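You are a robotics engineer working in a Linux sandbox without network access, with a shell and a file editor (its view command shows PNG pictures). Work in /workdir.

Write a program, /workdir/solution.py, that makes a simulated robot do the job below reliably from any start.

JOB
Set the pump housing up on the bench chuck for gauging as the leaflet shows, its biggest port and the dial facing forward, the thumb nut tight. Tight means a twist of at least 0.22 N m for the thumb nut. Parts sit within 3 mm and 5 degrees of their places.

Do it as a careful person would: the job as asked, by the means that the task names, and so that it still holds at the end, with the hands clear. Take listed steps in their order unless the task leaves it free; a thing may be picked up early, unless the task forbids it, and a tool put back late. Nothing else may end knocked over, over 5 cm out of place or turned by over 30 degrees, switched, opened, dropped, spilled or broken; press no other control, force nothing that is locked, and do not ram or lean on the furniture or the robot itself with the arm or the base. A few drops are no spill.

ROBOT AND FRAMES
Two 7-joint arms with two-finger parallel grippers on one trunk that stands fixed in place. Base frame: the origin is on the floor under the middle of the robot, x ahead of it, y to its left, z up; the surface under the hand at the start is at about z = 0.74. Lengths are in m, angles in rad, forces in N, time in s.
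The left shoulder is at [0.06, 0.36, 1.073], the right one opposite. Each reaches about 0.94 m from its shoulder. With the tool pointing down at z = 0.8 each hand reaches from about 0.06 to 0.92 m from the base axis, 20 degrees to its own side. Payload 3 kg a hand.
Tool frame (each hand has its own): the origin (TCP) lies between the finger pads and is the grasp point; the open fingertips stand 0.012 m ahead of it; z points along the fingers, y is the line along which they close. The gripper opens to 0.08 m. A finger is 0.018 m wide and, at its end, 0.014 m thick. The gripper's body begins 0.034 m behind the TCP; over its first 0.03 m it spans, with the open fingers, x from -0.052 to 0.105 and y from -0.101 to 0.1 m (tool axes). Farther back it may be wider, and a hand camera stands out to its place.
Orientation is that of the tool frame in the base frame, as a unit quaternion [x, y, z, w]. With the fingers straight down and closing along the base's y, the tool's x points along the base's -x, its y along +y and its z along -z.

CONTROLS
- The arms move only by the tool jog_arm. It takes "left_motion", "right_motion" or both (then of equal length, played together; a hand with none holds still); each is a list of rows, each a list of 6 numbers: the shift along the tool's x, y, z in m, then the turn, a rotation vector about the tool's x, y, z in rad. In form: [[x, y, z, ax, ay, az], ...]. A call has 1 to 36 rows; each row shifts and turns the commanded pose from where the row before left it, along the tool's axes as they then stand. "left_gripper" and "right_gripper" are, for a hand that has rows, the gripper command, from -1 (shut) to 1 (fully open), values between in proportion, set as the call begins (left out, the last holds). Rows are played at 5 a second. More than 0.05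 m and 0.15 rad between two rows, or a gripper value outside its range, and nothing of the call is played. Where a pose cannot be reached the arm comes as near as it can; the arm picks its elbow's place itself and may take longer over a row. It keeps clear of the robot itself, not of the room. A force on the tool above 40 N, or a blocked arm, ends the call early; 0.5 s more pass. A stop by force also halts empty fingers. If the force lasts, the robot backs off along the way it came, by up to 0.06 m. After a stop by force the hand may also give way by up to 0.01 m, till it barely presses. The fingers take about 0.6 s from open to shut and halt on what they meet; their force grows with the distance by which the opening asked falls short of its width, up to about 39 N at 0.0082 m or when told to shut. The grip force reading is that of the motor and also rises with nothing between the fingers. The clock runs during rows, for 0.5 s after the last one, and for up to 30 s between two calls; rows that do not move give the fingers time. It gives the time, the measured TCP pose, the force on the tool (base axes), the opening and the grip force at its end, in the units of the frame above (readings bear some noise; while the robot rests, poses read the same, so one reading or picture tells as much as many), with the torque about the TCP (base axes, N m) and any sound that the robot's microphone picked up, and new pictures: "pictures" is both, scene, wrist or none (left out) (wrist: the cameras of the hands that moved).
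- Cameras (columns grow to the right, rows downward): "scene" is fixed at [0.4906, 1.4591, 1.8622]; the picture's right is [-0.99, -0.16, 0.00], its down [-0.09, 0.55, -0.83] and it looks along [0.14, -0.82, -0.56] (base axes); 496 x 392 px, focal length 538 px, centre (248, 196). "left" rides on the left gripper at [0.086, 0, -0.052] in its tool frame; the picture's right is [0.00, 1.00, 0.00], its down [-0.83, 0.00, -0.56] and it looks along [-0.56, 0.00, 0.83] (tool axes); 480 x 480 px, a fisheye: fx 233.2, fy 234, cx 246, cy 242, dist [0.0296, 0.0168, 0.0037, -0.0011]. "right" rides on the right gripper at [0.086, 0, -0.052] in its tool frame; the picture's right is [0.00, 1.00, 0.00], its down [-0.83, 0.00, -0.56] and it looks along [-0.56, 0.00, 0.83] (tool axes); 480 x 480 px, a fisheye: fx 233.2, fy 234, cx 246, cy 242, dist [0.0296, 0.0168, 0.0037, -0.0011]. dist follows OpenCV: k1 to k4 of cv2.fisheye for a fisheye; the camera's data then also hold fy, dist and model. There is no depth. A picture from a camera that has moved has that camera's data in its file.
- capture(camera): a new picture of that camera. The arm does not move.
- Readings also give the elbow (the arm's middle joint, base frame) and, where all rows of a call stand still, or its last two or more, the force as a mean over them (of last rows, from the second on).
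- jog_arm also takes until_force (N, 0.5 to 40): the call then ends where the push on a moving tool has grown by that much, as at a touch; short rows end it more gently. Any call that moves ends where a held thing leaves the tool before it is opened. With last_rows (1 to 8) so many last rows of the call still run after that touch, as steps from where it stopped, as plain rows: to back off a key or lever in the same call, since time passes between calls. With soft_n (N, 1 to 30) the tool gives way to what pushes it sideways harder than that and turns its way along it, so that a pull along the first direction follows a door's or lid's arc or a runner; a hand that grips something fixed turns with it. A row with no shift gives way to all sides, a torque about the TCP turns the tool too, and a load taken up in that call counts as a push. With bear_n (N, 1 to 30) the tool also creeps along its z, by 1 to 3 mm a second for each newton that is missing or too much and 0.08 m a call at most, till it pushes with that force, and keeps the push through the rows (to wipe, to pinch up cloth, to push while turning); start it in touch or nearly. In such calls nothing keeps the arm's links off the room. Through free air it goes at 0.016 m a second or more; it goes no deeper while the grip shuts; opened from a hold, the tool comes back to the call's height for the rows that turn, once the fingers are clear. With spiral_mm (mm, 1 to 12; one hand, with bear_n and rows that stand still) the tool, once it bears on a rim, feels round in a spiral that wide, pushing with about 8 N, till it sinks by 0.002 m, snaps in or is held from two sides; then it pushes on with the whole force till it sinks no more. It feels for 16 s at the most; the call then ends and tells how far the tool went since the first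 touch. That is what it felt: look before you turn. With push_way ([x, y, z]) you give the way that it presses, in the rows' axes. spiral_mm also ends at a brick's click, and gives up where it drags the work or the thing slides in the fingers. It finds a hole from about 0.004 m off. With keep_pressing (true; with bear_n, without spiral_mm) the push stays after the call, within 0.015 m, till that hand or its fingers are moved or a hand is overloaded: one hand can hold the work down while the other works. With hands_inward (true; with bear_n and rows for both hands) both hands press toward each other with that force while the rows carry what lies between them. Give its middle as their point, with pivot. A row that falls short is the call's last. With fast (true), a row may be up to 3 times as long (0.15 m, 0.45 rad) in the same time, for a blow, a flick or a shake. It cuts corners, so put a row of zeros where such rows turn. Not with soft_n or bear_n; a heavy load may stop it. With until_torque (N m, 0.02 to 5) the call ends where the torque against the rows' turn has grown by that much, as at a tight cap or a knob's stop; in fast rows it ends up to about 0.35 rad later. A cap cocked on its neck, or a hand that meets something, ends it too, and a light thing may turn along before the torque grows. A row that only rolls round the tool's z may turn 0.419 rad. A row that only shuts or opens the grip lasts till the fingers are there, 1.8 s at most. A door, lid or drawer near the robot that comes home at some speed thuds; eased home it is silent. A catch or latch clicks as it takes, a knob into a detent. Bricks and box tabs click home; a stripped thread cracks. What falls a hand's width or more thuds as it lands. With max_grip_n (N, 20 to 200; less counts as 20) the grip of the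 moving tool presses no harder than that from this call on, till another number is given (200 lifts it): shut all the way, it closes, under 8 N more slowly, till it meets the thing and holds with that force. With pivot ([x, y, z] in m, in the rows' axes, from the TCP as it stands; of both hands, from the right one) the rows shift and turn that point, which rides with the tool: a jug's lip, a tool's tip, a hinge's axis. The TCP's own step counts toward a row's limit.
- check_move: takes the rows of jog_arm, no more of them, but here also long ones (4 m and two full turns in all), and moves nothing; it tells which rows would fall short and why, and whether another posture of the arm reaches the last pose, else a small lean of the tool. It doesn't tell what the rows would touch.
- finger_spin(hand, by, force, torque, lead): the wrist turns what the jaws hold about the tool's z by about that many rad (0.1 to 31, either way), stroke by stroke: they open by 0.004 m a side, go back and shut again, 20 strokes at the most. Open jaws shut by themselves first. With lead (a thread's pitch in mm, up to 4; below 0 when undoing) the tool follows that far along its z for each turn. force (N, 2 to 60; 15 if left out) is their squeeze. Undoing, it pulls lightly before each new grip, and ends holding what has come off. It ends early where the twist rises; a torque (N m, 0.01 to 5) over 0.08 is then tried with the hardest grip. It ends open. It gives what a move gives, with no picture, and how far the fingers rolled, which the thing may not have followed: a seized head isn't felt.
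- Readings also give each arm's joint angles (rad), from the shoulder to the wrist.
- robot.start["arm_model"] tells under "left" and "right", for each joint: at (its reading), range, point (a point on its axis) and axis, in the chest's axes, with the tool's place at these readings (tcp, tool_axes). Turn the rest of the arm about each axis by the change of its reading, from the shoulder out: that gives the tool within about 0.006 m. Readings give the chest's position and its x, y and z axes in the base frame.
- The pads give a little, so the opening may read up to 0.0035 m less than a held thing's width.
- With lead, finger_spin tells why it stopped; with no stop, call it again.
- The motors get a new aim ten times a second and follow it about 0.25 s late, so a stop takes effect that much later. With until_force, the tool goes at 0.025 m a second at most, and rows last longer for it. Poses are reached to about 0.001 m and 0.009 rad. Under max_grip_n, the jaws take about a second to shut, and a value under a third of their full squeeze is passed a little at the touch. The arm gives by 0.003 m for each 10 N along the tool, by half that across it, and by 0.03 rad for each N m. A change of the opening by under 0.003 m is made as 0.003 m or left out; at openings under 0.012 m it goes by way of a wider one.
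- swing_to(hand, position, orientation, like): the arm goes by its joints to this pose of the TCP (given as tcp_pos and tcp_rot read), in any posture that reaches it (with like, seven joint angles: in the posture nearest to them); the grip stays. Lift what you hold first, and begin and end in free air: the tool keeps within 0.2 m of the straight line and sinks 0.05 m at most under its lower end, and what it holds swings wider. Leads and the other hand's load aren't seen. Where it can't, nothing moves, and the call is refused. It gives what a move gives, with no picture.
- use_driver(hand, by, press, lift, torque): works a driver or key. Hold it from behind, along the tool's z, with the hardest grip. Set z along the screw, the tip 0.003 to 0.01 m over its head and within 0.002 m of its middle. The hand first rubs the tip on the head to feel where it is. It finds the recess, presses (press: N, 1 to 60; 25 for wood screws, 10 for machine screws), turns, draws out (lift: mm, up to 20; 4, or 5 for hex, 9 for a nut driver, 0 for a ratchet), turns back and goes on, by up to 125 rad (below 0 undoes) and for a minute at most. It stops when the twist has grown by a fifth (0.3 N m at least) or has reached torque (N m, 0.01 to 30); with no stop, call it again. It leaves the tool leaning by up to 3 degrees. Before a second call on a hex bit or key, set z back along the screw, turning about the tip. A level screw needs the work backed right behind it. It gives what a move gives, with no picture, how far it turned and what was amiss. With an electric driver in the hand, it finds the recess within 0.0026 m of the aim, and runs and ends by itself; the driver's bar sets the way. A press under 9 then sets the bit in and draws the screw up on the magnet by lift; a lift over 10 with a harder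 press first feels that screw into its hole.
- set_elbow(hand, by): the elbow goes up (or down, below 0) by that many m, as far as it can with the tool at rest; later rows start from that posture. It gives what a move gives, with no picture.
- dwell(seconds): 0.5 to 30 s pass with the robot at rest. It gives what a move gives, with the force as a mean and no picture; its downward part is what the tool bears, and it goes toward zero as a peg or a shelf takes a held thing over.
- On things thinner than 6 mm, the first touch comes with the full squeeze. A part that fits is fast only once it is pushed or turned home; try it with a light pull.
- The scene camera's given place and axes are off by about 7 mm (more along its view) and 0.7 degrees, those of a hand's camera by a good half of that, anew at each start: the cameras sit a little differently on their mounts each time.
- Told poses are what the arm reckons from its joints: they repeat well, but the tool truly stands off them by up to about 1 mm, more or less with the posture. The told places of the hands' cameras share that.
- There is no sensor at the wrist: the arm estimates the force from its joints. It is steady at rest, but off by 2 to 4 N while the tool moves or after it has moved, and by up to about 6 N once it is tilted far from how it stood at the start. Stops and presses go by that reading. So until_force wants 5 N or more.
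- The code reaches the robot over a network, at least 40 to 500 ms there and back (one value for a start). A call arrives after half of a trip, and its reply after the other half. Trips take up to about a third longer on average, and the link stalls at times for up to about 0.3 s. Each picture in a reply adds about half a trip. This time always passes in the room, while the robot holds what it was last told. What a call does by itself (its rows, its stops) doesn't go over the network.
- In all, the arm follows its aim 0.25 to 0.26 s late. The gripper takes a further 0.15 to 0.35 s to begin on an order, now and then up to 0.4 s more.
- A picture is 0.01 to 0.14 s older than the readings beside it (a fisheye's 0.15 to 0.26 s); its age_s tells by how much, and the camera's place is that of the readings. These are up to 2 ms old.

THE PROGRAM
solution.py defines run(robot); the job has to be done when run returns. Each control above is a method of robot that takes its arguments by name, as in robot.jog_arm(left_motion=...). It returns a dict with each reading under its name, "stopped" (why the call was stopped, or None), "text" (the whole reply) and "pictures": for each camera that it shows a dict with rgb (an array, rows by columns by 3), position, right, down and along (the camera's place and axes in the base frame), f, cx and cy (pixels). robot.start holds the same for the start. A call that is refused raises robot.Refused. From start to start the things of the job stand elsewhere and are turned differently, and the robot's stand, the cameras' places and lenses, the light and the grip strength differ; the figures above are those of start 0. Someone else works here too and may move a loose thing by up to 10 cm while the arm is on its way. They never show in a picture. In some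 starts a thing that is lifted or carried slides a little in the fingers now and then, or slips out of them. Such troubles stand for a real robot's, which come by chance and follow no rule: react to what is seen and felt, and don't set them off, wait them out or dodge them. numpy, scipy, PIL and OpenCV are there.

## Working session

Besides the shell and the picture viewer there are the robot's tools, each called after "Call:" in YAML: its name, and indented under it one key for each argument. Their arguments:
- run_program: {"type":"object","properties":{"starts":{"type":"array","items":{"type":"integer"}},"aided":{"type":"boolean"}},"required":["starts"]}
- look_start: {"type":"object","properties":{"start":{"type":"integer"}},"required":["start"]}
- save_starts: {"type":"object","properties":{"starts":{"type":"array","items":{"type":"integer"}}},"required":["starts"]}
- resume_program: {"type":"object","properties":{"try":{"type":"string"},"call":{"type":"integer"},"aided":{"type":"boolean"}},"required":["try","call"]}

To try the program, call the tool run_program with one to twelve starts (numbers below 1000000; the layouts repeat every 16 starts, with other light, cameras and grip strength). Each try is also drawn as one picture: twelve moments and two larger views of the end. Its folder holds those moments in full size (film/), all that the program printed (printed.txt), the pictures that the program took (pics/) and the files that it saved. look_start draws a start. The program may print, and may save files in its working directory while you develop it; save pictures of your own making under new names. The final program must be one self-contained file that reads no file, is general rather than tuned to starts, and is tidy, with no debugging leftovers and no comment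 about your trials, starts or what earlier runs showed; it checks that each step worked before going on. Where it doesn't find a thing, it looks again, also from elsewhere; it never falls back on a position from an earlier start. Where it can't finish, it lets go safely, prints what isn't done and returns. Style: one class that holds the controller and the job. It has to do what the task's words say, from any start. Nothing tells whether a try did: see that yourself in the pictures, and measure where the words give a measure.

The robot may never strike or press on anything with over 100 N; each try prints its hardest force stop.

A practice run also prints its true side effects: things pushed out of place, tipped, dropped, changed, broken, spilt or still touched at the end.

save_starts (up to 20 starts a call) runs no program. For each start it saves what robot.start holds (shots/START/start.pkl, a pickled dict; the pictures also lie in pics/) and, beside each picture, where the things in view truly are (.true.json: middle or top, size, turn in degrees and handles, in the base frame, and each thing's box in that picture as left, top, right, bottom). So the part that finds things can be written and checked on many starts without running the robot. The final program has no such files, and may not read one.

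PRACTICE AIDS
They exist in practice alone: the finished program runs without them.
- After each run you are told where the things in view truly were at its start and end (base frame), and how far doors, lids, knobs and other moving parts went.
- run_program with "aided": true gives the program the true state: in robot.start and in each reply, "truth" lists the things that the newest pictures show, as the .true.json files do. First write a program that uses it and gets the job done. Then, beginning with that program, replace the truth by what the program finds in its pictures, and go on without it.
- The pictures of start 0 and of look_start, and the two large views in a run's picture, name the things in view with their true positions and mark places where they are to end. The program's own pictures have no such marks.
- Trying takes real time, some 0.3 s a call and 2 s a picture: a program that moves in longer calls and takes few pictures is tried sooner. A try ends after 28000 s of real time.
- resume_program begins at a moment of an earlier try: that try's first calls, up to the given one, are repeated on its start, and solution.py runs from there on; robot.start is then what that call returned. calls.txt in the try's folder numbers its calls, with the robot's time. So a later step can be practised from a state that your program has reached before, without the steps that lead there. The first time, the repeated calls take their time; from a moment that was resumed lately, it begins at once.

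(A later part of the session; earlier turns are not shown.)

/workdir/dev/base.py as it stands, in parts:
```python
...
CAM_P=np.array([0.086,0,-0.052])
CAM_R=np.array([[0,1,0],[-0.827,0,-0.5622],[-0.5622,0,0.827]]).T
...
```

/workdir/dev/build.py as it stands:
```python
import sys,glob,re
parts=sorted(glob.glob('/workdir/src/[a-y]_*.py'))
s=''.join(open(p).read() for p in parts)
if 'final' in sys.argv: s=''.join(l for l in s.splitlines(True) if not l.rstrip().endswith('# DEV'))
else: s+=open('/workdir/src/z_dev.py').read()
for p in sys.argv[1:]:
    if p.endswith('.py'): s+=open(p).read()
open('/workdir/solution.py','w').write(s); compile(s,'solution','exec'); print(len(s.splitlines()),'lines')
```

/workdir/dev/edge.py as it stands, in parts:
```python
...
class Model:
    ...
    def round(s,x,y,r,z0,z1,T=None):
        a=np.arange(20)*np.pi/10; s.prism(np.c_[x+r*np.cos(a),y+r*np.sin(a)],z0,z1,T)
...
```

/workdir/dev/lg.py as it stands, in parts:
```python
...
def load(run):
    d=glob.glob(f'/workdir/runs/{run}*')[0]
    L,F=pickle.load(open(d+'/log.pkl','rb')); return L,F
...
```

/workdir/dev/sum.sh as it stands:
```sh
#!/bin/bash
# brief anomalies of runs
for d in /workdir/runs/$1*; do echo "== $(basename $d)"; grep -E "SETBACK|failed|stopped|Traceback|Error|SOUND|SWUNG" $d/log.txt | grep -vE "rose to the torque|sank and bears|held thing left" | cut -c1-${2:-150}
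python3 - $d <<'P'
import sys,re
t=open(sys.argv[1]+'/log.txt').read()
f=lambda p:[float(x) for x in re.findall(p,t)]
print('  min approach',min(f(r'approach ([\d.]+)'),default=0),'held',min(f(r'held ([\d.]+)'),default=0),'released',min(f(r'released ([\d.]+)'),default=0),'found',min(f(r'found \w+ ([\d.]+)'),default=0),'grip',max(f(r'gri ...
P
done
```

Call:
run_program:
  starts: [236,237,238,239,240,241,242,243,244,245,246,247]

```text
start 236: the program ran to its end; ended at 641 s after 236 calls; force stops 0; side effects: none; picture: runs/043_start236/film.png
truly, at the start (base frame, m): top jaw middle [0.58, 0.199, 0.754], turned -76.0 degrees; top jaw middle [0.554, 0.102, 0.754], turned -107.0 degrees; top jaw middle [0.855, 0.225, 0.754], turned -101.0 degrees; pump housing middle [0.748, 0.391, 0.784], turned -43.0 degrees; setting disc middle [0.591, -0.087, 0.775], turned -71.0 degrees; gauge arm middle [0.712, -0.215, 0.747], turned -56.0 degrees; dial gauge middle [0.845, -0.292, 0.802], turned -73.0 degrees; thumb nut middle [0.6, -0.211, 0.754], turned -76.0 degrees; gauge rest middle [0.845, -0.292, 0.765], turned -73.0 degrees
truly, at the end (base frame, m): top jaw middle [0.73, 0.02, 0.827], turned 180.0 degrees; top jaw middle [0.775, 0.046, 0.827], turned 60.0 degrees; top jaw middle [0.775, -0.006, 0.827], turned -60.0 degrees; pump housing middle [0.758, 0.019, 0.874], turned -102.0 degrees; setting disc middle [0.761, 0.019, 0.899], turned 49.0 degrees; gauge arm middle [0.76, -0.029, 0.972], turned -90.0 degrees; dial gauge middle [0.76, 0.02, 0.991], turned -90.0 degrees; thumb nut middle [0.76, -0.077, 0.993], turned -100.0 degrees
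Setback: something has been moved.
Setback: the fingers cannot get at the top jaw.
The set-up is complete.

start 237: the program ran to its end; ended at 569 s after 194 calls; force stops 0; side effects: none; picture: runs/043_start237/film.png
truly, at the start (base frame, m): top jaw middle [0.601, 0.142, 0.754], turned -105.0 degrees; top jaw middle [0.662, 0.134, 0.754], turned -79.0 degrees; top jaw middle [0.744, 0.14, 0.754], turned -95.0 degrees; pump housing middle [0.747, 0.359, 0.784], turned -69.0 degrees; setting disc middle [0.612, -0.055, 0.775], turned -92.0 degrees; gauge arm middle [0.746, -0.19, 0.747], turned -85.0 degrees; dial gauge middle [0.826, -0.243, 0.802], turned -94.0 degrees; thumb nut middle [0.665, -0.198, 0.754], turned -80.0 degrees
truly, at the end (base frame, m): top jaw middle [0.775, 0.046, 0.827], turned 60.0 degrees; top jaw middle [0.73, 0.02, 0.827], turned -180.0 degrees; top jaw middle [0.775, -0.006, 0.827], turned -60.0 degrees; pump housing middle [0.758, 0.02, 0.874], turned -103.0 degrees; setting disc middle [0.76, 0.02, 0.899], turned -93.0 degrees; gauge arm middle [0.76, -0.029, 0.972], turned -90.0 degrees; dial gauge middle [0.76, 0.02, 0.991], turned -90.0 degrees; thumb nut middle [0.76, -0.077, 0.993], turned -105.0 degrees
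The set-up is complete.

start 238: the program ran to its end; ended at 587 s after 222 calls; force stops 0; side effects: none; picture: runs/043_start238/film.png
truly, at the start (base frame, m): top jaw middle [0.699, 0.14, 0.754], turned -86.0 degrees; top jaw middle [0.809, 0.244, 0.754], turned -68.0 degrees; top jaw middle [0.815, 0.145, 0.754], turned -83.0 degrees; pump housing middle [0.719, 0.388, 0.784], turned -109.0 degrees; setting disc middle [0.605, -0.097, 0.775], turned -91.0 degrees; gauge arm middle [0.634, -0.208, 0.747], turned -52.0 degrees; dial gauge middle [0.83, -0.306, 0.802], turned -68.0 degrees; thumb nut middle [0.721, -0.242, 0.754], turned -62.0 degrees
truly, at the end (base frame, m): top jaw middle [0.775, -0.006, 0.827], turned -60.0 degrees; top jaw middle [0.775, 0.046, 0.827], turned 60.0 degrees; top jaw middle [0.73, 0.02, 0.827], turned -180.0 degrees; pump housing middle [0.757, 0.019, 0.874], turned -102.0 degrees; setting disc middle [0.76, 0.02, 0.899], turned 134.0 degrees; gauge arm middle [0.76, -0.029, 0.972], turned -90.0 degrees; dial gauge middle [0.76, 0.02, 0.991], turned -89.0 degrees; thumb nut middle [0.76, -0.077, 0.993], turned -90.0 degrees
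The set-up is complete.

start 239: the program ran to its end; ended at 610 s after 227 calls; force stops 0; side effects: none; picture: runs/043_start239/film.png
truly, at the start (base frame, m): top jaw middle [0.614, 0.252, 0.754], turned -53.0 degrees; top jaw middle [0.637, 0.103, 0.754], turned -114.0 degrees; top jaw middle [0.702, 0.277, 0.754], turned -94.0 degrees; pump housing middle [0.681, 0.389, 0.784], turned -84.0 degrees; setting disc middle [0.596, -0.136, 0.775], turned -121.0 degrees; gauge arm middle [0.755, -0.189, 0.747], turned -100.0 degrees; dial gauge middle [0.843, -0.262, 0.802], turned -104.0 degrees; thumb nut middle [0.628, -0.282, 0.754], turned -87.0 degrees
truly, at the end (base frame, m): top jaw middle [0.73, 0.02, 0.827], turned -180.0 degrees; top jaw middle [0.775, -0.006, 0.827], turned -60.0 degrees; top jaw middle [0.775, 0.046, 0.827], turned 60.0 degrees; pump housing middle [0.758, 0.02, 0.874], turned -102.0 degrees; setting disc middle [0.761, 0.021, 0.899], turned 74.0 degrees; gauge arm middle [0.76, -0.029, 0.972], turned -90.0 degrees; dial gauge middle [0.759, 0.02, 0.991], turned -90.0 degrees; thumb nut middle [0.76, -0.077, 0.993], turned -113.0 degrees
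The set-up is complete.

start 240: the program ran to its end; ended at 555 s after 200 calls; force stops 0; side effects: none; picture: runs/043_start240/film.png
truly, at the start (base frame, m): top jaw middle [0.648, 0.136, 0.754], turned -103.0 degrees; top jaw middle [0.645, 0.24, 0.754], turned -100.0 degrees; top jaw middle [0.829, 0.204, 0.754], turned -87.0 degrees; pump housing middle [0.637, 0.36, 0.784], turned -83.0 degrees; setting disc middle [0.607, -0.072, 0.775], turned -71.0 degrees; gauge arm middle [0.696, -0.225, 0.747], turned -65.0 degrees; dial gauge middle [0.802, -0.271, 0.802], turned -81.0 degrees; thumb nut middle [0.665, -0.365, 0.754], turned -125.0 degrees; gauge rest middle [0.802, -0.271, 0.765], turned -81.0 degrees
truly, at the end (base frame, m): top jaw middle [0.775, 0.046, 0.827], turned 61.0 degrees; top jaw middle [0.73, 0.02, 0.827], turned -180.0 degrees; top jaw middle [0.775, -0.006, 0.827], turned -60.0 degrees; pump housing middle [0.758, 0.02, 0.874], turned -102.0 degrees; setting disc middle [0.761, 0.02, 0.899], turned 20.0 degrees; gauge arm middle [0.76, -0.029, 0.972], turned -90.0 degrees; dial gauge middle [0.759, 0.02, 0.991], turned -90.0 degrees; thumb nut middle [0.76, -0.077, 0.993], turned -150.0 degrees
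The set-up is complete.

start 241: the program ran to its end; ended at 847 s after 319 calls; force stops 1, the hardest at 47 N; side effects: none; picture: runs/043_start241/film.png
truly, at the start (base frame, m): top jaw middle [0.629, 0.095, 0.754], turned -120.0 degrees; top jaw middle [0.795, 0.229, 0.754], turned -95.0 degrees; top jaw middle [0.69, 0.173, 0.754], turned -51.0 degrees; pump housing middle [0.632, 0.364, 0.784], turned -64.0 degrees; setting disc middle [0.574, -0.127, 0.775], turned -91.0 degrees; gauge arm middle [0.793, -0.205, 0.747], turned -121.0 degrees; dial gauge middle [0.816, -0.323, 0.802], turned -85.0 degrees; thumb nut middle [0.583, -0.324, 0.754], turned -91.0 degrees; gauge rest middle [0.816, -0.323, 0.765], turned -85.0 degrees
truly, at the end (base frame, m): top jaw middle [0.73, 0.02, 0.827], turned -180.0 degrees; top jaw middle [0.775, -0.006, 0.827], turned -60.0 degrees; top jaw middle [0.775, 0.046, 0.827], turned 60.0 degrees; pump housing middle [0.757, 0.02, 0.874], turned -102.0 degrees; setting disc middle [0.76, 0.021, 0.899], turned 134.0 degrees; gauge arm middle [0.76, -0.029, 0.972], turned -90.0 degrees; dial gauge middle [0.76, 0.02, 0.991], turned -90.0 degrees; thumb nut middle [0.76, -0.077, 0.993], turned -116.0 degrees
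Setback: the top jaw slipped out of the fingers.
Setback: the fingers cannot get at the top jaw.
Setback: the fingers cannot get at the top jaw.
Setback: the pump housing slipped out of the fingers.
The set-up is complete.

start 242: the program ran to its end; ended at 676 s after 267 calls; force stops 0; side effects: none; picture: runs/043_start242/film.png
truly, at the start (base frame, m): top jaw middle [0.595, 0.218, 0.754], turned -66.0 degrees; top jaw middle [0.58, 0.139, 0.754], turned -83.0 degrees; top jaw middle [0.666, 0.196, 0.754], turned -86.0 degrees; pump housing middle [0.651, 0.384, 0.784], turned -69.0 degrees; setting disc middle [0.579, -0.062, 0.775], turned -96.0 degrees; gauge arm middle [0.671, -0.177, 0.747], turned -98.0 degrees; dial gauge middle [0.801, -0.303, 0.802], turned -109.0 degrees; thumb nut middle [0.703, -0.356, 0.754], turned -103.0 degrees
truly, at the end (base frame, m): top jaw middle [0.775, -0.006, 0.827], turned -60.0 degrees; top jaw middle [0.73, 0.02, 0.827], turned -180.0 degrees; top jaw middle [0.775, 0.046, 0.827], turned 60.0 degrees; pump housing middle [0.758, 0.02, 0.874], turned -102.0 degrees; setting disc middle [0.761, 0.02, 0.899], turned 117.0 degrees; gauge arm middle [0.76, -0.029, 0.972], turned -90.0 degrees; dial gauge middle [0.76, 0.02, 0.991], turned -90.0 degrees; thumb nut middle [0.76, -0.077, 0.993], turned -129.0 degrees
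Setback: something has been moved.
Setback: the setting disc slipped out of the fingers.
Setback: the gauge arm slipped out of the fingers.
The set-up is complete.

start 243: the program ran to its end; ended at 671 s after 263 calls; force stops 0; side effects: none; picture: runs/043_start243/film.png
truly, at the start (base frame, m): top jaw middle [0.575, 0.189, 0.754], turned -90.0 degrees; top jaw middle [0.639, 0.195, 0.754], turned -104.0 degrees; top jaw middle [0.714, 0.186, 0.754], turned -88.0 degrees; pump housing middle [0.79, 0.371, 0.784], turned -54.0 degrees; setting disc middle [0.602, -0.121, 0.775], turned -104.0 degrees; gauge arm middle [0.681, -0.259, 0.747], turned -89.0 degrees; dial gauge middle [0.813, -0.297, 0.802], turned -64.0 degrees; thumb nut middle [0.572, -0.248, 0.754], turned -68.0 degrees
truly, at the end (base frame, m): top jaw middle [0.73, 0.02, 0.827], turned -180.0 degrees; top jaw middle [0.775, -0.006, 0.827], turned -60.0 degrees; top jaw middle [0.775, 0.046, 0.827], turned 60.0 degrees; pump housing middle [0.757, 0.021, 0.874], turned -103.0 degrees; setting disc middle [0.76, 0.021, 0.899], turned 107.0 degrees; gauge arm middle [0.76, -0.029, 0.972], turned -91.0 degrees; dial gauge middle [0.76, 0.02, 0.991], turned -90.0 degrees; thumb nut middle [0.76, -0.077, 0.993], turned -92.0 degrees
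Setback: something has been moved.
Setback: the gauge arm slipped out of the fingers.
Setback: the gauge arm slipped out of the fingers.
Setback: the gauge arm slipped out of the fingers.
The set-up is complete.

start 244: the program ran to its end; ended at 584 s after 216 calls; force stops 0; side effects: none; picture: runs/043_start244/film.png
truly, at the start (base frame, m): top jaw middle [0.583, 0.169, 0.754], turned -114.0 degrees; top jaw middle [0.684, 0.181, 0.754], turned -81.0 degrees; top jaw middle [0.761, 0.201, 0.754], turned -49.0 degrees; pump housing middle [0.707, 0.355, 0.784], turned -99.0 degrees; setting disc middle [0.611, -0.107, 0.775], turned -126.0 degrees; gauge arm middle [0.702, -0.245, 0.747], turned -109.0 degrees; dial gauge middle [0.828, -0.217, 0.802], turned -83.0 degrees; thumb nut middle [0.681, -0.358, 0.754], turned -123.0 degrees; gauge rest middle [0.829, -0.216, 0.765], turned -83.0 degrees
truly, at the end (base frame, m): top jaw middle [0.775, -0.006, 0.827], turned -60.0 degrees; top jaw middle [0.775, 0.046, 0.827], turned 60.0 degrees; top jaw middle [0.73, 0.02, 0.827], turned -180.0 degrees; pump housing middle [0.758, 0.019, 0.874], turned -102.0 degrees; setting disc middle [0.761, 0.02, 0.899], turned -20.0 degrees; gauge arm middle [0.76, -0.029, 0.972], turned -91.0 degrees; dial gauge middle [0.76, 0.02, 0.991], turned -90.0 degrees; thumb nut middle [0.76, -0.077, 0.993], turned -175.0 degrees
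Setback: the thumb nut slipped out of the fingers.
The set-up is complete.

start 245: the program ran to its end; ended at 548 s after 202 calls; force stops 0; side effects: none; picture: runs/043_start245/film.png
truly, at the start (base frame, m): top jaw middle [0.624, 0.223, 0.754], turned -98.0 degrees; top jaw middle [0.694, 0.147, 0.754], turned -87.0 degrees; top jaw middle [0.71, 0.222, 0.754], turned -51.0 degrees; pump housing middle [0.832, 0.374, 0.784], turned -55.0 degrees; setting disc middle [0.597, -0.113, 0.775], turned -72.0 degrees; gauge arm middle [0.779, -0.231, 0.747], turned -101.0 degrees; dial gauge middle [0.856, -0.3, 0.802], turned -83.0 degrees; thumb nut middle [0.618, -0.196, 0.754], turned -89.0 degrees
truly, at the end (base frame, m): top jaw middle [0.775, 0.046, 0.827], turned 60.0 degrees; top jaw middle [0.775, -0.006, 0.827], turned -59.0 degrees; top jaw middle [0.73, 0.02, 0.827], turned 180.0 degrees; pump housing middle [0.758, 0.019, 0.874], turned -102.0 degrees; setting disc middle [0.76, 0.019, 0.899], turned 48.0 degrees; gauge arm middle [0.76, -0.029, 0.972], turned -90.0 degrees; dial gauge middle [0.759, 0.02, 0.991], turned -90.0 degrees; thumb nut middle [0.76, -0.077, 0.993], turned -115.0 degrees
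The set-up is complete.

start 246: the program ran to its end; ended at 739 s after 244 calls; force stops 0; side effects: none; picture: runs/043_start246/film.png
truly, at the start (base frame, m): top jaw middle [0.607, 0.191, 0.754], turned -85.0 degrees; top jaw middle [0.657, 0.231, 0.754], turned -108.0 degrees; top jaw middle [0.779, 0.153, 0.754], turned -88.0 degrees; pump housing middle [0.809, 0.391, 0.784], turned -81.0 degrees; setting disc middle [0.637, -0.133, 0.775], turned -109.0 degrees; gauge arm middle [0.729, -0.242, 0.747], turned -75.0 degrees; dial gauge middle [0.824, -0.288, 0.802], turned -74.0 degrees; thumb nut middle [0.742, -0.356, 0.754], turned -96.0 degrees; gauge rest middle [0.825, -0.288, 0.765], turned -74.0 degrees
truly, at the end (base frame, m): top jaw middle [0.73, 0.02, 0.827], turned 180.0 degrees; top jaw middle [0.775, 0.046, 0.827], turned 59.0 degrees; top jaw middle [0.775, -0.006, 0.827], turned -60.0 degrees; pump housing middle [0.758, 0.02, 0.874], turned -103.0 degrees; setting disc middle [0.76, 0.02, 0.899], turned 131.0 degrees; gauge arm middle [0.76, -0.029, 0.972], turned -90.0 degrees; dial gauge middle [0.76, 0.02, 0.991], turned -90.0 degrees; thumb nut middle [0.76, -0.077, 0.993], turned -122.0 degrees
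Setback: the fingers cannot get at the top jaw.
The set-up is complete.

start 247: the program ran to its end; ended at 617 s after 253 calls; force stops 0; side effects: none; picture: runs/043_start247/film.png
truly, at the start (base frame, m): top jaw middle [0.631, 0.084, 0.754], turned -111.0 degrees; top jaw middle [0.71, 0.156, 0.754], turned -79.0 degrees; top jaw middle [0.663, 0.238, 0.754], turned -65.0 degrees; pump housing middle [0.742, 0.357, 0.784], turned -89.0 degrees; setting disc middle [0.602, -0.125, 0.775], turned -83.0 degrees; gauge arm middle [0.713, -0.256, 0.747], turned -71.0 degrees; dial gauge middle [0.839, -0.254, 0.802], turned -124.0 degrees; thumb nut middle [0.568, -0.311, 0.754], turned -73.0 degrees
truly, at the end (base frame, m): top jaw middle [0.775, -0.006, 0.827], turned -60.0 degrees; top jaw middle [0.775, 0.046, 0.827], turned 60.0 degrees; top jaw middle [0.73, 0.02, 0.827], turned -180.0 degrees; pump housing middle [0.757, 0.02, 0.874], turned -102.0 degrees; setting disc middle [0.76, 0.02, 0.899], turned 97.0 degrees; gauge arm middle [0.76, -0.029, 0.972], turned -90.0 degrees; dial gauge middle [0.759, 0.02, 0.991], turned -90.0 degrees; thumb nut middle [0.76, -0.077, 0.993], turned -95.0 degrees
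The set-up is complete.
```

```bash
cd /workdir; ls runs/043_start241 runs/043_start241/film; cat runs/043_start241/printed.txt; grep -viE "jog_arm$|capture$" runs/043_start241/calls.txt | head -30; sed -n 30,150p runs/043_start241/calls.txt | awk '{printf "%s:%s:%s  ",$1,$2,substr($4,1,3)} END{print ""}'
```

```text
runs/043_start241:
calls.txt
film
film.png
pics
printed.txt
solution.py

runs/043_start241/film:
00_0s.png
01_30s.png
02_57s.png
03_106s.png
04_141s.png
05_177s.png
06_241s.png
07_311s.png
08_387s.png
09_508s.png
10_690s.png
11_847s.png
Setback: the top jaw slipped out of the fingers.
Setback: the fingers cannot get at the top jaw.
Setback: the fingers cannot get at the top jaw.
Setback: the pump housing slipped out of the fingers.
The set-up is complete.
42 121.7 s dwell
206 446.9 s dwell
290 690.1 s finger_spin
291 755.4 s finger_spin
292 790.9 s finger_spin
30:68.0:cap  31:100.3:jog  32:105.7:jog  33:105.9:cap  34:107.8:jog  35:108.0:cap  36:109.6:jog  37:111.3:jog  38:113.2:jog  39:114.5:jog  40:114.6:cap  41:118.9:jog  42:121.7:dwe  43:124.1:jog  44:129.8:jog  45:130.0:cap  46:141.0:jog  47:141.1:cap  48:149.4:jog  49:152.4:jog  50:152.6:cap  51:154.4:jog  52:154.6:cap  53:156.3:jog  54:158.0:jog  55:159.9:jog  56:161.2:jog  57:161.4:cap  58:167.4:jog  59:167.6:cap  60:168.6:jog  61:168.8:cap  62:169.8:jog  63:171.5:jog  64:173.4:jog  65:175.7:jog  66:177.1:jog  67:177.3:cap  68:182.2:jog  69:186.6:jog  70:186.7:cap  71:188.6:jog  72:188.8:cap  73:190.5:jog  74:192.2:jog  75:194.0:jog  76:195.3:jog  77:195.4:cap  78:201.5:jog  79:201.7:cap  80:202.8:jog  81:202.9:cap  82:204.0:jog  83:205.7:jog  84:207.6:jog  85:209.0:jog  86:209.2:cap  87:211.3:jog  88:216.0:jog  89:216.3:cap  90:220.1:jog  91:220.3:cap  92:223.3:jog  93:225.8:jog  94:225.9:cap  95:227.8:jog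  96:228.0:cap  97:229.5:jog  98:231.2:jog  99:233.1:jog  100:234.3:jog  101:234.5:cap  102:241.3:jog  103:241.5:cap  104:243.0:jog  105:243.1:cap  106:244.6:jog  107:246.0:jog  108:247.8:jog  109:250.1:jog  110:251.8:jog  111:251.9:cap  112:255.2:jog  113:259.7:jog  114:259.9:cap  115:271.8:jog  116:271.9:cap  117:282.0:jog  118:282.2:cap  119:294.3:jog  120:294.5:cap  121:303.4:jog  122:307.2:jog  123:307.3:cap  124:309.2:jog  125:309.4:cap  126:311.0:jog  127:312.7:jog  128:314.6:jog  129:315.8:jog  130:316.0:cap  131:318.5:jog  132:318.6:cap  133:319.7:jog  134:319.9:cap  135:320.9:jog  136:322.6:jog  137:325.2:jog  138:326.6:jog  139:326.9:cap  140:328.9:jog  141:334.0:jog  142:334.2:cap  143:337.9:jog  144:338.1:cap  145:343.5:jog  146:346.9:jog  147:347.1:cap  148:349.0:jog  149:349.1:cap  150:350.7:jog  
```

View /workdir/runs/043_start241/film.png

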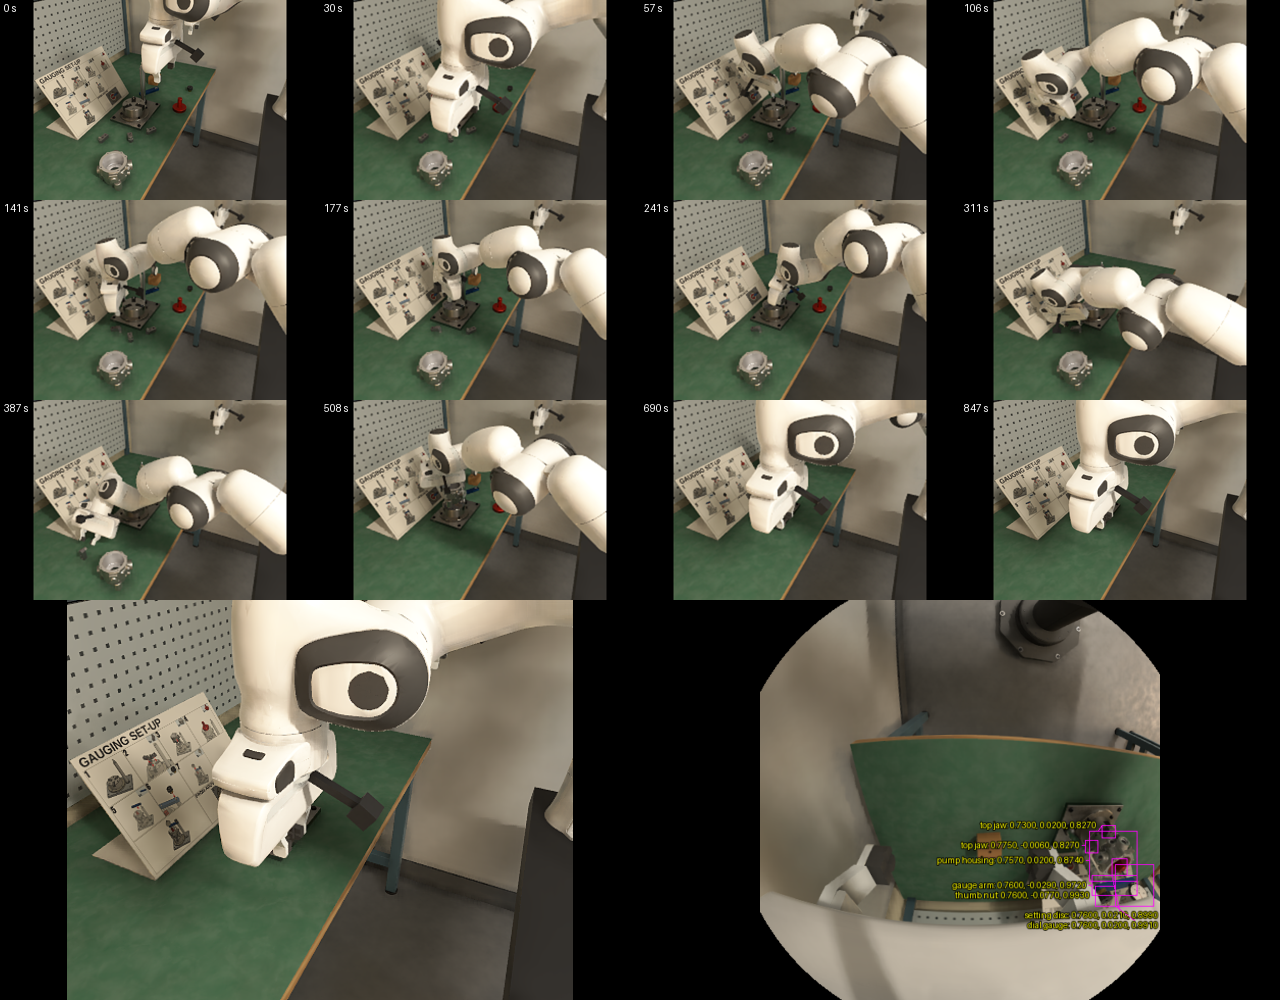

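```bash
cd /workdir/dev; python3 build.py
```

```text
1859 lines
```

Call:
run_program:
  starts: [241,248,249,250,251,252,253,254,255,256,257,258]

```text
start 241: the program ran to its end; ended at 680 s after 248 calls; force stops 0; side effects: none; picture: runs/044_start241/film.png
truly, at the start (base frame, m): top jaw middle [0.629, 0.095, 0.754], turned -120.0 degrees; top jaw middle [0.795, 0.229, 0.754], turned -95.0 degrees; top jaw middle [0.69, 0.173, 0.754], turned -51.0 degrees; pump housing middle [0.632, 0.364, 0.784], turned -64.0 degrees; setting disc middle [0.574, -0.127, 0.775], turned -91.0 degrees; gauge arm middle [0.793, -0.205, 0.747], turned -121.0 degrees; dial gauge middle [0.816, -0.323, 0.802], turned -85.0 degrees; thumb nut middle [0.583, -0.324, 0.754], turned -91.0 degrees; gauge rest middle [0.816, -0.323, 0.765], turned -85.0 degrees
truly, at the end (base frame, m): top jaw middle [0.73, 0.02, 0.827], turned 180.0 degrees; top jaw middle [0.775, 0.046, 0.827], turned 60.0 degrees; top jaw middle [0.775, -0.006, 0.827], turned -60.0 degrees; pump housing middle [0.758, 0.02, 0.874], turned -102.0 degrees; setting disc middle [0.76, 0.021, 0.899], turned 134.0 degrees; gauge arm middle [0.76, -0.029, 0.972], turned -90.0 degrees; dial gauge middle [0.76, 0.02, 0.991], turned -90.0 degrees; thumb nut middle [0.76, -0.077, 0.993], turned -117.0 degrees
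Setback: something has been moved.
Setback: the pump housing slipped out of the fingers.
The set-up is complete.
real s 1308 cpu 110 views 80

start 248: the program ran to its end; ended at 564 s after 215 calls; force stops 0; side effects: none; picture: runs/044_start248/film.png
truly, at the start (base frame, m): top jaw middle [0.559, 0.214, 0.754], turned -67.0 degrees; top jaw middle [0.551, 0.127, 0.754], turned -98.0 degrees; top jaw middle [0.667, 0.231, 0.754], turned -69.0 degrees; pump housing middle [0.766, 0.37, 0.784], turned -106.0 degrees; setting disc middle [0.617, -0.054, 0.775], turned -98.0 degrees; gauge arm middle [0.662, -0.198, 0.747], turned -119.0 degrees; dial gauge middle [0.81, -0.248, 0.802], turned -55.0 degrees; thumb nut middle [0.686, -0.3, 0.754], turned -104.0 degrees; gauge rest middle [0.81, -0.247, 0.765], turned -55.0 degrees
truly, at the end (base frame, m): top jaw middle [0.775, 0.046, 0.827], turned 60.0 degrees; top jaw middle [0.73, 0.02, 0.827], turned -180.0 degrees; top jaw middle [0.775, -0.006, 0.827], turned -60.0 degrees; pump housing middle [0.758, 0.02, 0.874], turned -102.0 degrees; setting disc middle [0.76, 0.021, 0.899], turned -98.0 degrees; gauge arm middle [0.76, -0.029, 0.972], turned -90.0 degrees; dial gauge middle [0.759, 0.02, 0.991], turned -90.0 degrees; thumb nut middle [0.76, -0.077, 0.993], turned -130.0 degrees
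Setback: the top jaw slipped out of the fingers.
The set-up is complete.
real s 1176 cpu 86 views 70

start 249: the program ran to its end; ended at 570 s after 200 calls; force stops 0; side effects: none; picture: runs/044_start249/film.png
truly, at the start (base frame, m): top jaw middle [0.569, 0.142, 0.754], turned -117.0 degrees; top jaw middle [0.632, 0.142, 0.754], turned -116.0 degrees; top jaw middle [0.804, 0.2, 0.754], turned -115.0 degrees; pump housing middle [0.836, 0.338, 0.784], turned -87.0 degrees; setting disc middle [0.615, -0.105, 0.775], turned -114.0 degrees; gauge arm middle [0.772, -0.272, 0.747], turned -96.0 degrees; dial gauge middle [0.854, -0.26, 0.802], turned -69.0 degrees; thumb nut middle [0.608, -0.337, 0.754], turned -88.0 degrees; gauge rest middle [0.855, -0.26, 0.765], turned -69.0 degrees
truly, at the end (base frame, m): top jaw middle [0.775, -0.006, 0.827], turned -60.0 degrees; top jaw middle [0.775, 0.046, 0.827], turned 60.0 degrees; top jaw middle [0.73, 0.02, 0.827], turned -180.0 degrees; pump housing middle [0.758, 0.02, 0.874], turned -102.0 degrees; setting disc middle [0.761, 0.021, 0.899], turned 95.0 degrees; gauge arm middle [0.76, -0.029, 0.972], turned -90.0 degrees; dial gauge middle [0.76, 0.02, 0.991], turned -90.0 degrees; thumb nut middle [0.76, -0.077, 0.993], turned -115.0 degrees
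The set-up is complete.
real s 1171 cpu 77 views 66

start 250: the program ran to its end; ended at 598 s after 205 calls; force stops 0; side effects: none; picture: runs/044_start250/film.png
truly, at the start (base frame, m): top jaw middle [0.574, 0.099, 0.754], turned -63.0 degrees; top jaw middle [0.663, 0.255, 0.754], turned -99.0 degrees; top jaw middle [0.695, 0.183, 0.754], turned -65.0 degrees; pump housing middle [0.841, 0.376, 0.784], turned -70.0 degrees; setting disc middle [0.623, -0.096, 0.775], turned -76.0 degrees; gauge arm middle [0.725, -0.266, 0.747], turned -88.0 degrees; dial gauge middle [0.823, -0.165, 0.802], turned -76.0 degrees; thumb nut middle [0.651, -0.252, 0.754], turned -98.0 degrees
truly, at the end (base frame, m): top jaw middle [0.73, 0.02, 0.827], turned -179.0 degrees; top jaw middle [0.775, 0.046, 0.827], turned 60.0 degrees; top jaw middle [0.775, -0.006, 0.827], turned -60.0 degrees; pump housing middle [0.758, 0.02, 0.874], turned -103.0 degrees; setting disc middle [0.761, 0.021, 0.899], turned 29.0 degrees; gauge arm middle [0.76, -0.029, 0.972], turned -91.0 degrees; dial gauge middle [0.76, 0.02, 0.991], turned -90.0 degrees; thumb nut middle [0.76, -0.077, 0.993], turned -123.0 degrees
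The set-up is complete.
real s 1200 cpu 78 views 64

start 251: the program ran to its end; ended at 693 s after 240 calls; force stops 0; side effects: none; picture: runs/044_start251/film.png
truly, at the start (base frame, m): top jaw middle [0.601, 0.202, 0.754], turned -111.0 degrees; top jaw middle [0.695, 0.138, 0.754], turned -115.0 degrees; top jaw middle [0.766, 0.19, 0.754], turned -100.0 degrees; pump housing middle [0.765, 0.403, 0.784], turned -101.0 degrees; setting disc middle [0.634, -0.117, 0.775], turned -68.0 degrees; gauge arm middle [0.743, -0.25, 0.747], turned -59.0 degrees; dial gauge middle [0.838, -0.167, 0.802], turned -82.0 degrees; thumb nut middle [0.623, -0.224, 0.754], turned -93.0 degrees
truly, at the end (base frame, m): top jaw middle [0.73, 0.02, 0.827], turned -179.0 degrees; top jaw middle [0.775, -0.006, 0.827], turned -60.0 degrees; top jaw middle [0.775, 0.046, 0.827], turned 60.0 degrees; pump housing middle [0.758, 0.02, 0.874], turned -102.0 degrees; setting disc middle [0.761, 0.021, 0.899], turned 157.0 degrees; gauge arm middle [0.76, -0.029, 0.972], turned -90.0 degrees; dial gauge middle [0.76, 0.02, 0.991], turned -91.0 degrees; thumb nut middle [0.76, -0.077, 0.993], turned -119.0 degrees
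Setback: something has been moved.
Setback: the top jaw slipped out of the fingers.
Setback: the top jaw slipped out of the fingers.
The set-up is complete.
real s 1268 cpu 109 views 76

start 252: the program ran to its end; ended at 622 s after 222 calls; force stops 0; side effects: none; picture: runs/044_start252/film.png
truly, at the start (base frame, m): top jaw middle [0.58, 0.199, 0.754], turned -76.0 degrees; top jaw middle [0.554, 0.102, 0.754], turned -107.0 degrees; top jaw middle [0.855, 0.225, 0.754], turned -101.0 degrees; pump housing middle [0.748, 0.391, 0.784], turned -43.0 degrees; setting disc middle [0.591, -0.087, 0.775], turned -71.0 degrees; gauge arm middle [0.712, -0.215, 0.747], turned -56.0 degrees; dial gauge middle [0.845, -0.292, 0.802], turned -73.0 degrees; thumb nut middle [0.6, -0.211, 0.754], turned -76.0 degrees
truly, at the end (base frame, m): top jaw middle [0.73, 0.02, 0.827], turned 180.0 degrees; top jaw middle [0.775, 0.046, 0.827], turned 61.0 degrees; top jaw middle [0.775, -0.006, 0.827], turned -60.0 degrees; pump housing middle [0.757, 0.02, 0.874], turned -102.0 degrees; setting disc middle [0.761, 0.021, 0.899], turned 122.0 degrees; gauge arm middle [0.76, -0.029, 0.972], turned -90.0 degrees; dial gauge middle [0.76, 0.02, 0.991], turned -90.0 degrees; thumb nut middle [0.76, -0.077, 0.993], turned -100.0 degrees
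The set-up is complete.
real s 1168 cpu 75 views 71

start 253: the program ran to its end; ended at 612 s after 199 calls; force stops 0; side effects: none; picture: runs/044_start253/film.png
truly, at the start (base frame, m): top jaw middle [0.601, 0.142, 0.754], turned -105.0 degrees; top jaw middle [0.662, 0.134, 0.754], turned -79.0 degrees; top jaw middle [0.744, 0.14, 0.754], turned -95.0 degrees; pump housing middle [0.747, 0.359, 0.784], turned -69.0 degrees; setting disc middle [0.612, -0.055, 0.775], turned -92.0 degrees; gauge arm middle [0.746, -0.19, 0.747], turned -85.0 degrees; dial gauge middle [0.826, -0.243, 0.802], turned -94.0 degrees; thumb nut middle [0.665, -0.198, 0.754], turned -80.0 degrees; gauge rest middle [0.826, -0.243, 0.765], turned -94.0 degrees
truly, at the end (base frame, m): top jaw middle [0.775, 0.046, 0.827], turned 60.0 degrees; top jaw middle [0.73, 0.02, 0.827], turned -180.0 degrees; top jaw middle [0.775, -0.006, 0.827], turned -61.0 degrees; pump housing middle [0.758, 0.02, 0.874], turned -103.0 degrees; setting disc middle [0.761, 0.021, 0.899], turned -93.0 degrees; gauge arm middle [0.76, -0.029, 0.972], turned -90.0 degrees; dial gauge middle [0.76, 0.02, 0.991], turned -90.0 degrees; thumb nut middle [0.76, -0.077, 0.993], turned -107.0 degrees
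The set-up is complete.
real s 1217 cpu 76 views 64

start 254: the program ran to its end; ended at 589 s after 229 calls; force stops 0; side effects: none; picture: runs/044_start254/film.png
truly, at the start (base frame, m): top jaw middle [0.699, 0.14, 0.754], turned -86.0 degrees; top jaw middle [0.809, 0.244, 0.754], turned -68.0 degrees; top jaw middle [0.815, 0.145, 0.754], turned -83.0 degrees; pump housing middle [0.719, 0.388, 0.784], turned -109.0 degrees; setting disc middle [0.605, -0.097, 0.775], turned -91.0 degrees; gauge arm middle [0.634, -0.208, 0.747], turned -52.0 degrees; dial gauge middle [0.83, -0.306, 0.802], turned -68.0 degrees; thumb nut middle [0.721, -0.242, 0.754], turned -62.0 degrees; gauge rest middle [0.831, -0.306, 0.765], turned -68.0 degrees
truly, at the end (base frame, m): top jaw middle [0.775, -0.006, 0.827], turned -60.0 degrees; top jaw middle [0.775, 0.046, 0.827], turned 61.0 degrees; top jaw middle [0.73, 0.02, 0.827], turned -180.0 degrees; pump housing middle [0.758, 0.02, 0.874], turned -102.0 degrees; setting disc middle [0.761, 0.021, 0.899], turned 129.0 degrees; gauge arm middle [0.76, -0.029, 0.972], turned -90.0 degrees; dial gauge middle [0.76, 0.02, 0.991], turned -90.0 degrees; thumb nut middle [0.76, -0.077, 0.993], turned -81.0 degrees
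Setback: something has been moved.
The set-up is complete.
real s 1176 cpu 80 views 74

start 255: the program ran to its end; ended at 664 s after 252 calls; force stops 0; side effects: none; picture: runs/044_start255/film.png
truly, at the start (base frame, m): top jaw middle [0.614, 0.252, 0.754], turned -53.0 degrees; top jaw middle [0.637, 0.103, 0.754], turned -114.0 degrees; top jaw middle [0.702, 0.277, 0.754], turned -94.0 degrees; pump housing middle [0.681, 0.389, 0.784], turned -84.0 degrees; setting disc middle [0.596, -0.136, 0.775], turned -121.0 degrees; gauge arm middle [0.755, -0.189, 0.747], turned -100.0 degrees; dial gauge middle [0.843, -0.262, 0.802], turned -104.0 degrees; thumb nut middle [0.628, -0.282, 0.754], turned -87.0 degrees; gauge rest middle [0.843, -0.262, 0.765], turned -104.0 degrees
truly, at the end (base frame, m): top jaw middle [0.775, 0.046, 0.827], turned 60.0 degrees; top jaw middle [0.775, -0.006, 0.827], turned -60.0 degrees; top jaw middle [0.73, 0.02, 0.827], turned -180.0 degrees; pump housing middle [0.758, 0.019, 0.874], turned -102.0 degrees; setting disc middle [0.761, 0.02, 0.899], turned 74.0 degrees; gauge arm middle [0.76, -0.029, 0.972], turned -90.0 degrees; dial gauge middle [0.759, 0.02, 0.991], turned -90.0 degrees; thumb nut middle [0.76, -0.077, 0.993], turned -171.0 degrees
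Setback: the top jaw slipped out of the fingers.
Setback: the thumb nut slipped out of the fingers.
The set-up is complete.
real s 1256 cpu 101 views 81

start 256: the program ran to its end; ended at 557 s after 200 calls; force stops 0; side effects: none; picture: runs/044_start256/film.png
truly, at the start (base frame, m): top jaw middle [0.648, 0.136, 0.754], turned -103.0 degrees; top jaw middle [0.645, 0.24, 0.754], turned -100.0 degrees; top jaw middle [0.829, 0.204, 0.754], turned -87.0 degrees; pump housing middle [0.637, 0.36, 0.784], turned -83.0 degrees; setting disc middle [0.607, -0.072, 0.775], turned -71.0 degrees; gauge arm middle [0.696, -0.225, 0.747], turned -65.0 degrees; dial gauge middle [0.802, -0.271, 0.802], turned -81.0 degrees; thumb nut middle [0.665, -0.365, 0.754], turned -125.0 degrees
truly, at the end (base frame, m): top jaw middle [0.775, 0.046, 0.827], turned 60.0 degrees; top jaw middle [0.73, 0.02, 0.827], turned 180.0 degrees; top jaw middle [0.775, -0.006, 0.827], turned -59.0 degrees; pump housing middle [0.758, 0.019, 0.874], turned -102.0 degrees; setting disc middle [0.761, 0.019, 0.899], turned 64.0 degrees; gauge arm middle [0.76, -0.029, 0.972], turned -90.0 degrees; dial gauge middle [0.759, 0.02, 0.991], turned -90.0 degrees; thumb nut middle [0.76, -0.077, 0.993], turned -149.0 degrees
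The set-up is complete.
real s 1132 cpu 73 views 64

start 257: the program ran to its end; ended at 833 s after 261 calls; force stops 0; side effects: none; picture: runs/044_start257/film.png
truly, at the start (base frame, m): top jaw middle [0.629, 0.095, 0.754], turned -120.0 degrees; top jaw middle [0.795, 0.229, 0.754], turned -95.0 degrees; top jaw middle [0.69, 0.173, 0.754], turned -51.0 degrees; pump housing middle [0.632, 0.364, 0.784], turned -64.0 degrees; setting disc middle [0.574, -0.127, 0.775], turned -91.0 degrees; gauge arm middle [0.793, -0.205, 0.747], turned -121.0 degrees; dial gauge middle [0.816, -0.323, 0.802], turned -85.0 degrees; thumb nut middle [0.583, -0.324, 0.754], turned -91.0 degrees
truly, at the end (base frame, m): top jaw middle [0.73, 0.02, 0.827], turned -180.0 degrees; top jaw middle [0.775, 0.046, 0.827], turned 60.0 degrees; top jaw middle [0.775, -0.006, 0.827], turned -60.0 degrees; pump housing middle [0.757, 0.019, 0.874], turned -103.0 degrees; setting disc middle [0.76, 0.02, 0.899], turned 82.0 degrees; gauge arm middle [0.76, -0.029, 0.972], turned -91.0 degrees; dial gauge middle [0.76, 0.02, 0.991], turned -90.0 degrees; thumb nut middle [0.76, -0.077, 0.993], turned -115.0 degrees
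Setback: the fingers did not close on the top jaw.
Setback: something has been moved.
Setback: the top jaw slipped out of the fingers.
Setback: the setting disc slipped out of the fingers.
Setback: the dial gauge slipped out of the fingers.
The set-up is complete.
real s 1417 cpu 123 views 81

start 258: the program ran to its end; ended at 603 s after 197 calls; force stops 0; side effects: none; picture: runs/044_start258/film.png
truly, at the start (base frame, m): top jaw middle [0.595, 0.218, 0.754], turned -66.0 degrees; top jaw middle [0.58, 0.139, 0.754], turned -83.0 degrees; top jaw middle [0.666, 0.196, 0.754], turned -86.0 degrees; pump housing middle [0.651, 0.384, 0.784], turned -69.0 degrees; setting disc middle [0.579, -0.062, 0.775], turned -96.0 degrees; gauge arm middle [0.671, -0.177, 0.747], turned -98.0 degrees; dial gauge middle [0.801, -0.303, 0.802], turned -109.0 degrees; thumb nut middle [0.703, -0.356, 0.754], turned -103.0 degrees; gauge rest middle [0.801, -0.303, 0.765], turned -109.0 degrees
truly, at the end (base frame, m): top jaw middle [0.775, -0.006, 0.827], turned -60.0 degrees; top jaw middle [0.73, 0.02, 0.827], turned -180.0 degrees; top jaw middle [0.775, 0.046, 0.827], turned 60.0 degrees; pump housing middle [0.758, 0.019, 0.874], turned -102.0 degrees; setting disc middle [0.761, 0.02, 0.899], turned 99.0 degrees; gauge arm middle [0.76, -0.029, 0.972], turned -90.0 degrees; dial gauge middle [0.76, 0.02, 0.991], turned -90.0 degrees; thumb nut middle [0.76, -0.077, 0.993], turned -126.0 degrees
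The set-up is complete.
real s 1139 cpu 72 views 63
```

```bash
cd /workdir; cp dev/solution_v8.py solution.py; dev/sum.sh 044 150 | grep -vE "^  min|slipped|moved|thud"; cd dev; ls ../runs/043_start241/pics | wc -l; cat ../runs/043_start241/pics/$(ls ../runs/043_start241/pics | grep json | sed -n 30p) | head -c 900; echo; sed -n 150,215p ../runs/043_start241/calls.txt | awk '{printf "%s:%s:%s  ",$1,$2,substr($4,1,3)} END{print ""}'
python3 - <<'E'
import json,glob,numpy as np
from base import *
caps=[l.split() for l in open('/workdir/runs/043_start241/calls.txt') if 'capture' in l]
fs=[f for f in sorted(glob.glob('/workdir/runs/043_start241/pics/*.json')) if not f.split('/')[-1].startswith('000')]
print(len(caps),len(fs))
for c,f in zip(caps,fs):
    d=json.load(open(f)); R=np.array([d['right'],d['down'],d['along']]).T@CAM_R.T; p=np.array(d['position'])-R@CAM_P
    if 30<int(c[0])<235: print(c[0],c[1],f.split('/')[-1][:-5],p.round(3),'cam %.0f'%np.degrees(np.arctan2(R[1,0],R[0,0])),R[:2,2].round(2))
E
```

```text
== 044_start241
== 044_start248
== 044_start249
== 044_start250
== 044_start251
== 044_start252
   SWUNG left [-0.318, -0.415, 0.201, 2.419, 0.091, 1.129, -0.171]
== 044_start253
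== 044_start254
== 044_start255
== 044_start256
== 044_start257
SETBACK the fingers did not close on the top jaw t 205.3
== 044_start258
214
{"position": [0.5635, 0.1331, 0.8601], "right": [0.4976, 0.8674, -0.0028], "down": [0.7598, -0.4342, 0.4839], "along": [0.4185, -0.2429, -0.8751], "f": 233.2, "cx": 246.0, "cy": 242.0, "fy": 234.0, "dist": [0.0296, 0.0168, 0.0037, -0.0011], "model": "fisheye", "age_s": 0.21}
150:350.7:jog  151:352.4:jog  152:354.2:jog  153:355.5:jog  154:355.6:cap  155:361.7:jog  156:361.9:cap  157:363.1:jog  158:363.2:cap  159:365.2:jog  160:366.9:jog  161:368.3:jog  162:368.5:cap  163:370.9:jog  164:375.3:jog  165:375.4:cap  166:379.2:jog  167:379.4:cap  168:382.2:jog  169:385.1:jog  170:385.3:cap  171:387.4:jog  172:387.6:cap  173:389.2:jog  174:390.9:jog  175:392.8:jog  176:394.0:jog  177:394.2:cap  178:400.0:jog  179:400.1:cap  180:401.2:jog  181:401.4:cap  182:402.4:jog  183:402.6:cap  184:403.9:jog  185:405.2:jog  186:407.1:jog  187:409.6:jog  188:411.1:jog  189:411.3:cap  190:413.7:jog  191:420.1:jog  192:420.2:cap  193:425.9:jog  194:426.1:cap  195:428.7:jog  196:433.1:jog  197:433.3:cap  198:434.5:jog  199:434.9:cap  200:436.5:jog  201:438.2:jog  202:440.1:jog  203:441.5:jog  204:441.7:cap  205:444.2:jog  206:446.9:dwe  207:449.0:jog  208:453.9:jog  209:454.1:cap  210:481.5:jog  211:481.6:cap  212:488.3:jog  213:490.4:jog  214:490.6:cap  215:491.8:jog  
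104 104
33 105.9 045_left [0.797 0.236 0.883] cam -95 [-0.02 -0.17]
35 108.0 047_left [0.796 0.235 0.801] cam -95 [-0.01 -0.17]
40 114.6 053_left [0.794 0.228 0.781] cam -95 [-0.01 -0.18]
45 130.0 060_left [0.739 0.192 1.079] cam 110 [-0.12  0.33]
47 141.1 063_left [0.743 0.146 0.888] cam -160 [-0.09 -0.03]
50 152.6 067_left [0.691 0.171 0.883] cam 129 [0. 0.]
52 154.6 069_left [0.691 0.171 0.799] cam 129 [0. 0.]
57 161.4 075_left [0.691 0.173 0.778] cam 129 [-0.   -0.01]
59 167.6 078_left [0.776 0.046 0.849] cam -120 [ 0.01 -0.01]
61 168.8 080_left [0.776 0.047 0.842] cam -120 [0. 0.]
67 177.3 087_left [0.775 0.047 0.867] cam -120 [0.02 0.  ]
70 186.7 091_left [0.634 0.092 0.884] cam 150 [-0.08  0.04]
72 188.8 093_left [0.634 0.093 0.8  ] cam 150 [-0.08  0.04]
77 195.4 098_left [0.63  0.095 0.78 ] cam 150 [-0.07  0.05]
79 201.7 101_left [0.808 0.46  0.777] cam 90 [0.01 0.1 ]
81 202.9 103_left [0.807 0.46  0.769] cam 90 [0.  0.1]
86 209.2 108_left [0.806 0.456 0.8  ] cam 90 [0.   0.09]
89 216.3 112_left [0.786 0.442 0.884] cam -140 [-0.06 -0.05]
91 220.3 114_left [0.79  0.481 0.883] cam 130 [-0.06  0.07]
94 225.9 117_left [0.785 0.462 0.884] cam 180 [ 0.17 -0.  ]
96 228.0 120_left [0.786 0.461 0.8  ] cam 180 [0.18 0.  ]
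101 234.5 125_left [0.792 0.461 0.782] cam -180 [0.17 0.  ]
103 241.5 128_left [0.715 0.019 0.848] cam 180 [0.19 0.  ]
105 243.1 130_left [0.715 0.02  0.844] cam 180 [0.19 0.  ]
111 251.9 136_left [0.706 0.02  0.869] cam -180 [ 0.19 -0.  ]
114 259.9 140_left [0.762 0.171 0.96 ] cam 110 [-0.12  0.33]
116 271.9 143_left [0.742 0.146 0.888] cam -160 [-0.08 -0.03]
118 282.2 145_left [0.763 0.172 0.959] cam 110 [-0.12  0.32]
120 294.5 148_left [0.742 0.147 0.888] cam -160 [-0.08 -0.02]
123 307.3 151_left [0.79  0.171 0.883] cam 104 [-0.26 -0.23]
125 309.4 153_left [0.789 0.171 0.807] cam 104 [-0.26 -0.23]
130 316.0 159_left [0.778 0.161 0.788] cam 103 [-0.26 -0.22]
132 318.6 161_left [0.764 0.223 0.788] cam 122 [-0.19 -0.27]
134 319.9 163_left [0.764 0.224 0.779] cam 123 [-0.19 -0.28]
139 326.9 168_left [0.772 0.237 0.807] cam 122 [-0.19 -0.27]
142 334.2 172_left [0.733 0.196 0.898] cam -140 [-0.07 -0.05]
144 338.1 174_left [0.738 0.249 0.896] cam 130 [-0.05  0.07]
147 347.1 178_left [0.735 0.206 0.884] cam -150 [0.33 0.2 ]
149 349.1 180_left [0.735 0.205 0.804] cam -150 [0.33 0.19]
154 355.6 185_left [0.75  0.214 0.789] cam -151 [0.34 0.19]
156 361.9 187_left [0.8   0.351 0.802] cam -90 [ 0.   -0.76]
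158 363.2 189_left [0.801 0.351 0.794] cam -90 [ 0.   -0.75]
162 368.5 194_left [0.801 0.385 0.808] cam -90 [ 0.01 -0.75]
165 375.4 197_left [0.781 0.322 0.895] cam -140 [-0.07 -0.06]
167 379.4 199_left [0.784 0.36  0.895] cam 130 [-0.06  0.07]
170 385.3 202_left [0.801 0.305 0.885] cam 90 [0.   0.77]
172 387.6 205_left [0.801 0.306 0.806] cam 90 [-0.    0.77]
177 394.2 210_left [0.802 0.338 0.801] cam 90 [0.   0.77]
179 400.1 212_left [0.768 0.004 0.85 ] cam 120 [ 0.33 -0.57]
181 401.4 214_left [0.77  0.003 0.843] cam 120 [ 0.36 -0.56]
183 402.6 216_left [0.77  0.005 0.841] cam 120 [ 0.33 -0.58]
189 411.3 223_left [0.758 0.012 0.844] cam 119 [ 0.33 -0.58]
192 420.2 226_left [ 0.703 -0.037  1.026] cam -140 [-0.06 -0.05]
194 426.1 228_left [0.736 0.016 0.922] cam 130 [-0.06  0.07]
197 433.3 232_left [0.631 0.407 0.882] cam -177 [ 0. -0.]
199 434.9 234_left [0.632 0.407 0.862] cam -177 [ 0. -0.]
204 441.7 239_left [0.632 0.409 0.841] cam -177 [-0.  0.]
209 454.1 244_left [0.684 0.229 1.02 ] cam 110 [-0.12  0.32]
211 481.6 247_left [0.641 0.257 0.928] cam -160 [-0.09 -0.02]
214 490.6 250_left [0.679 0.316 0.883] cam 160 [ 0.17 -0.06]
216 492.0 252_left [0.679 0.315 0.861] cam 160 [ 0.17 -0.06]
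221 498.6 257_left [0.687 0.312 0.841] cam 160 [ 0.16 -0.06]
223 504.2 259_left [0.79  0.049 0.931] cam 134 [ 0.13 -0.12]
225 505.5 261_left [0.789 0.049 0.922] cam 134 [ 0.12 -0.13]
231 514.4 268_left [0.783 0.055 0.947] cam 134 [ 0.11 -0.12]
```

```bash
cd /workdir; cat > solution.py <<'E'
def run(robot):
    print(robot.start.get('stopped'))
    print(robot.start['text'][:700])
E
```

```text
(no output)
```

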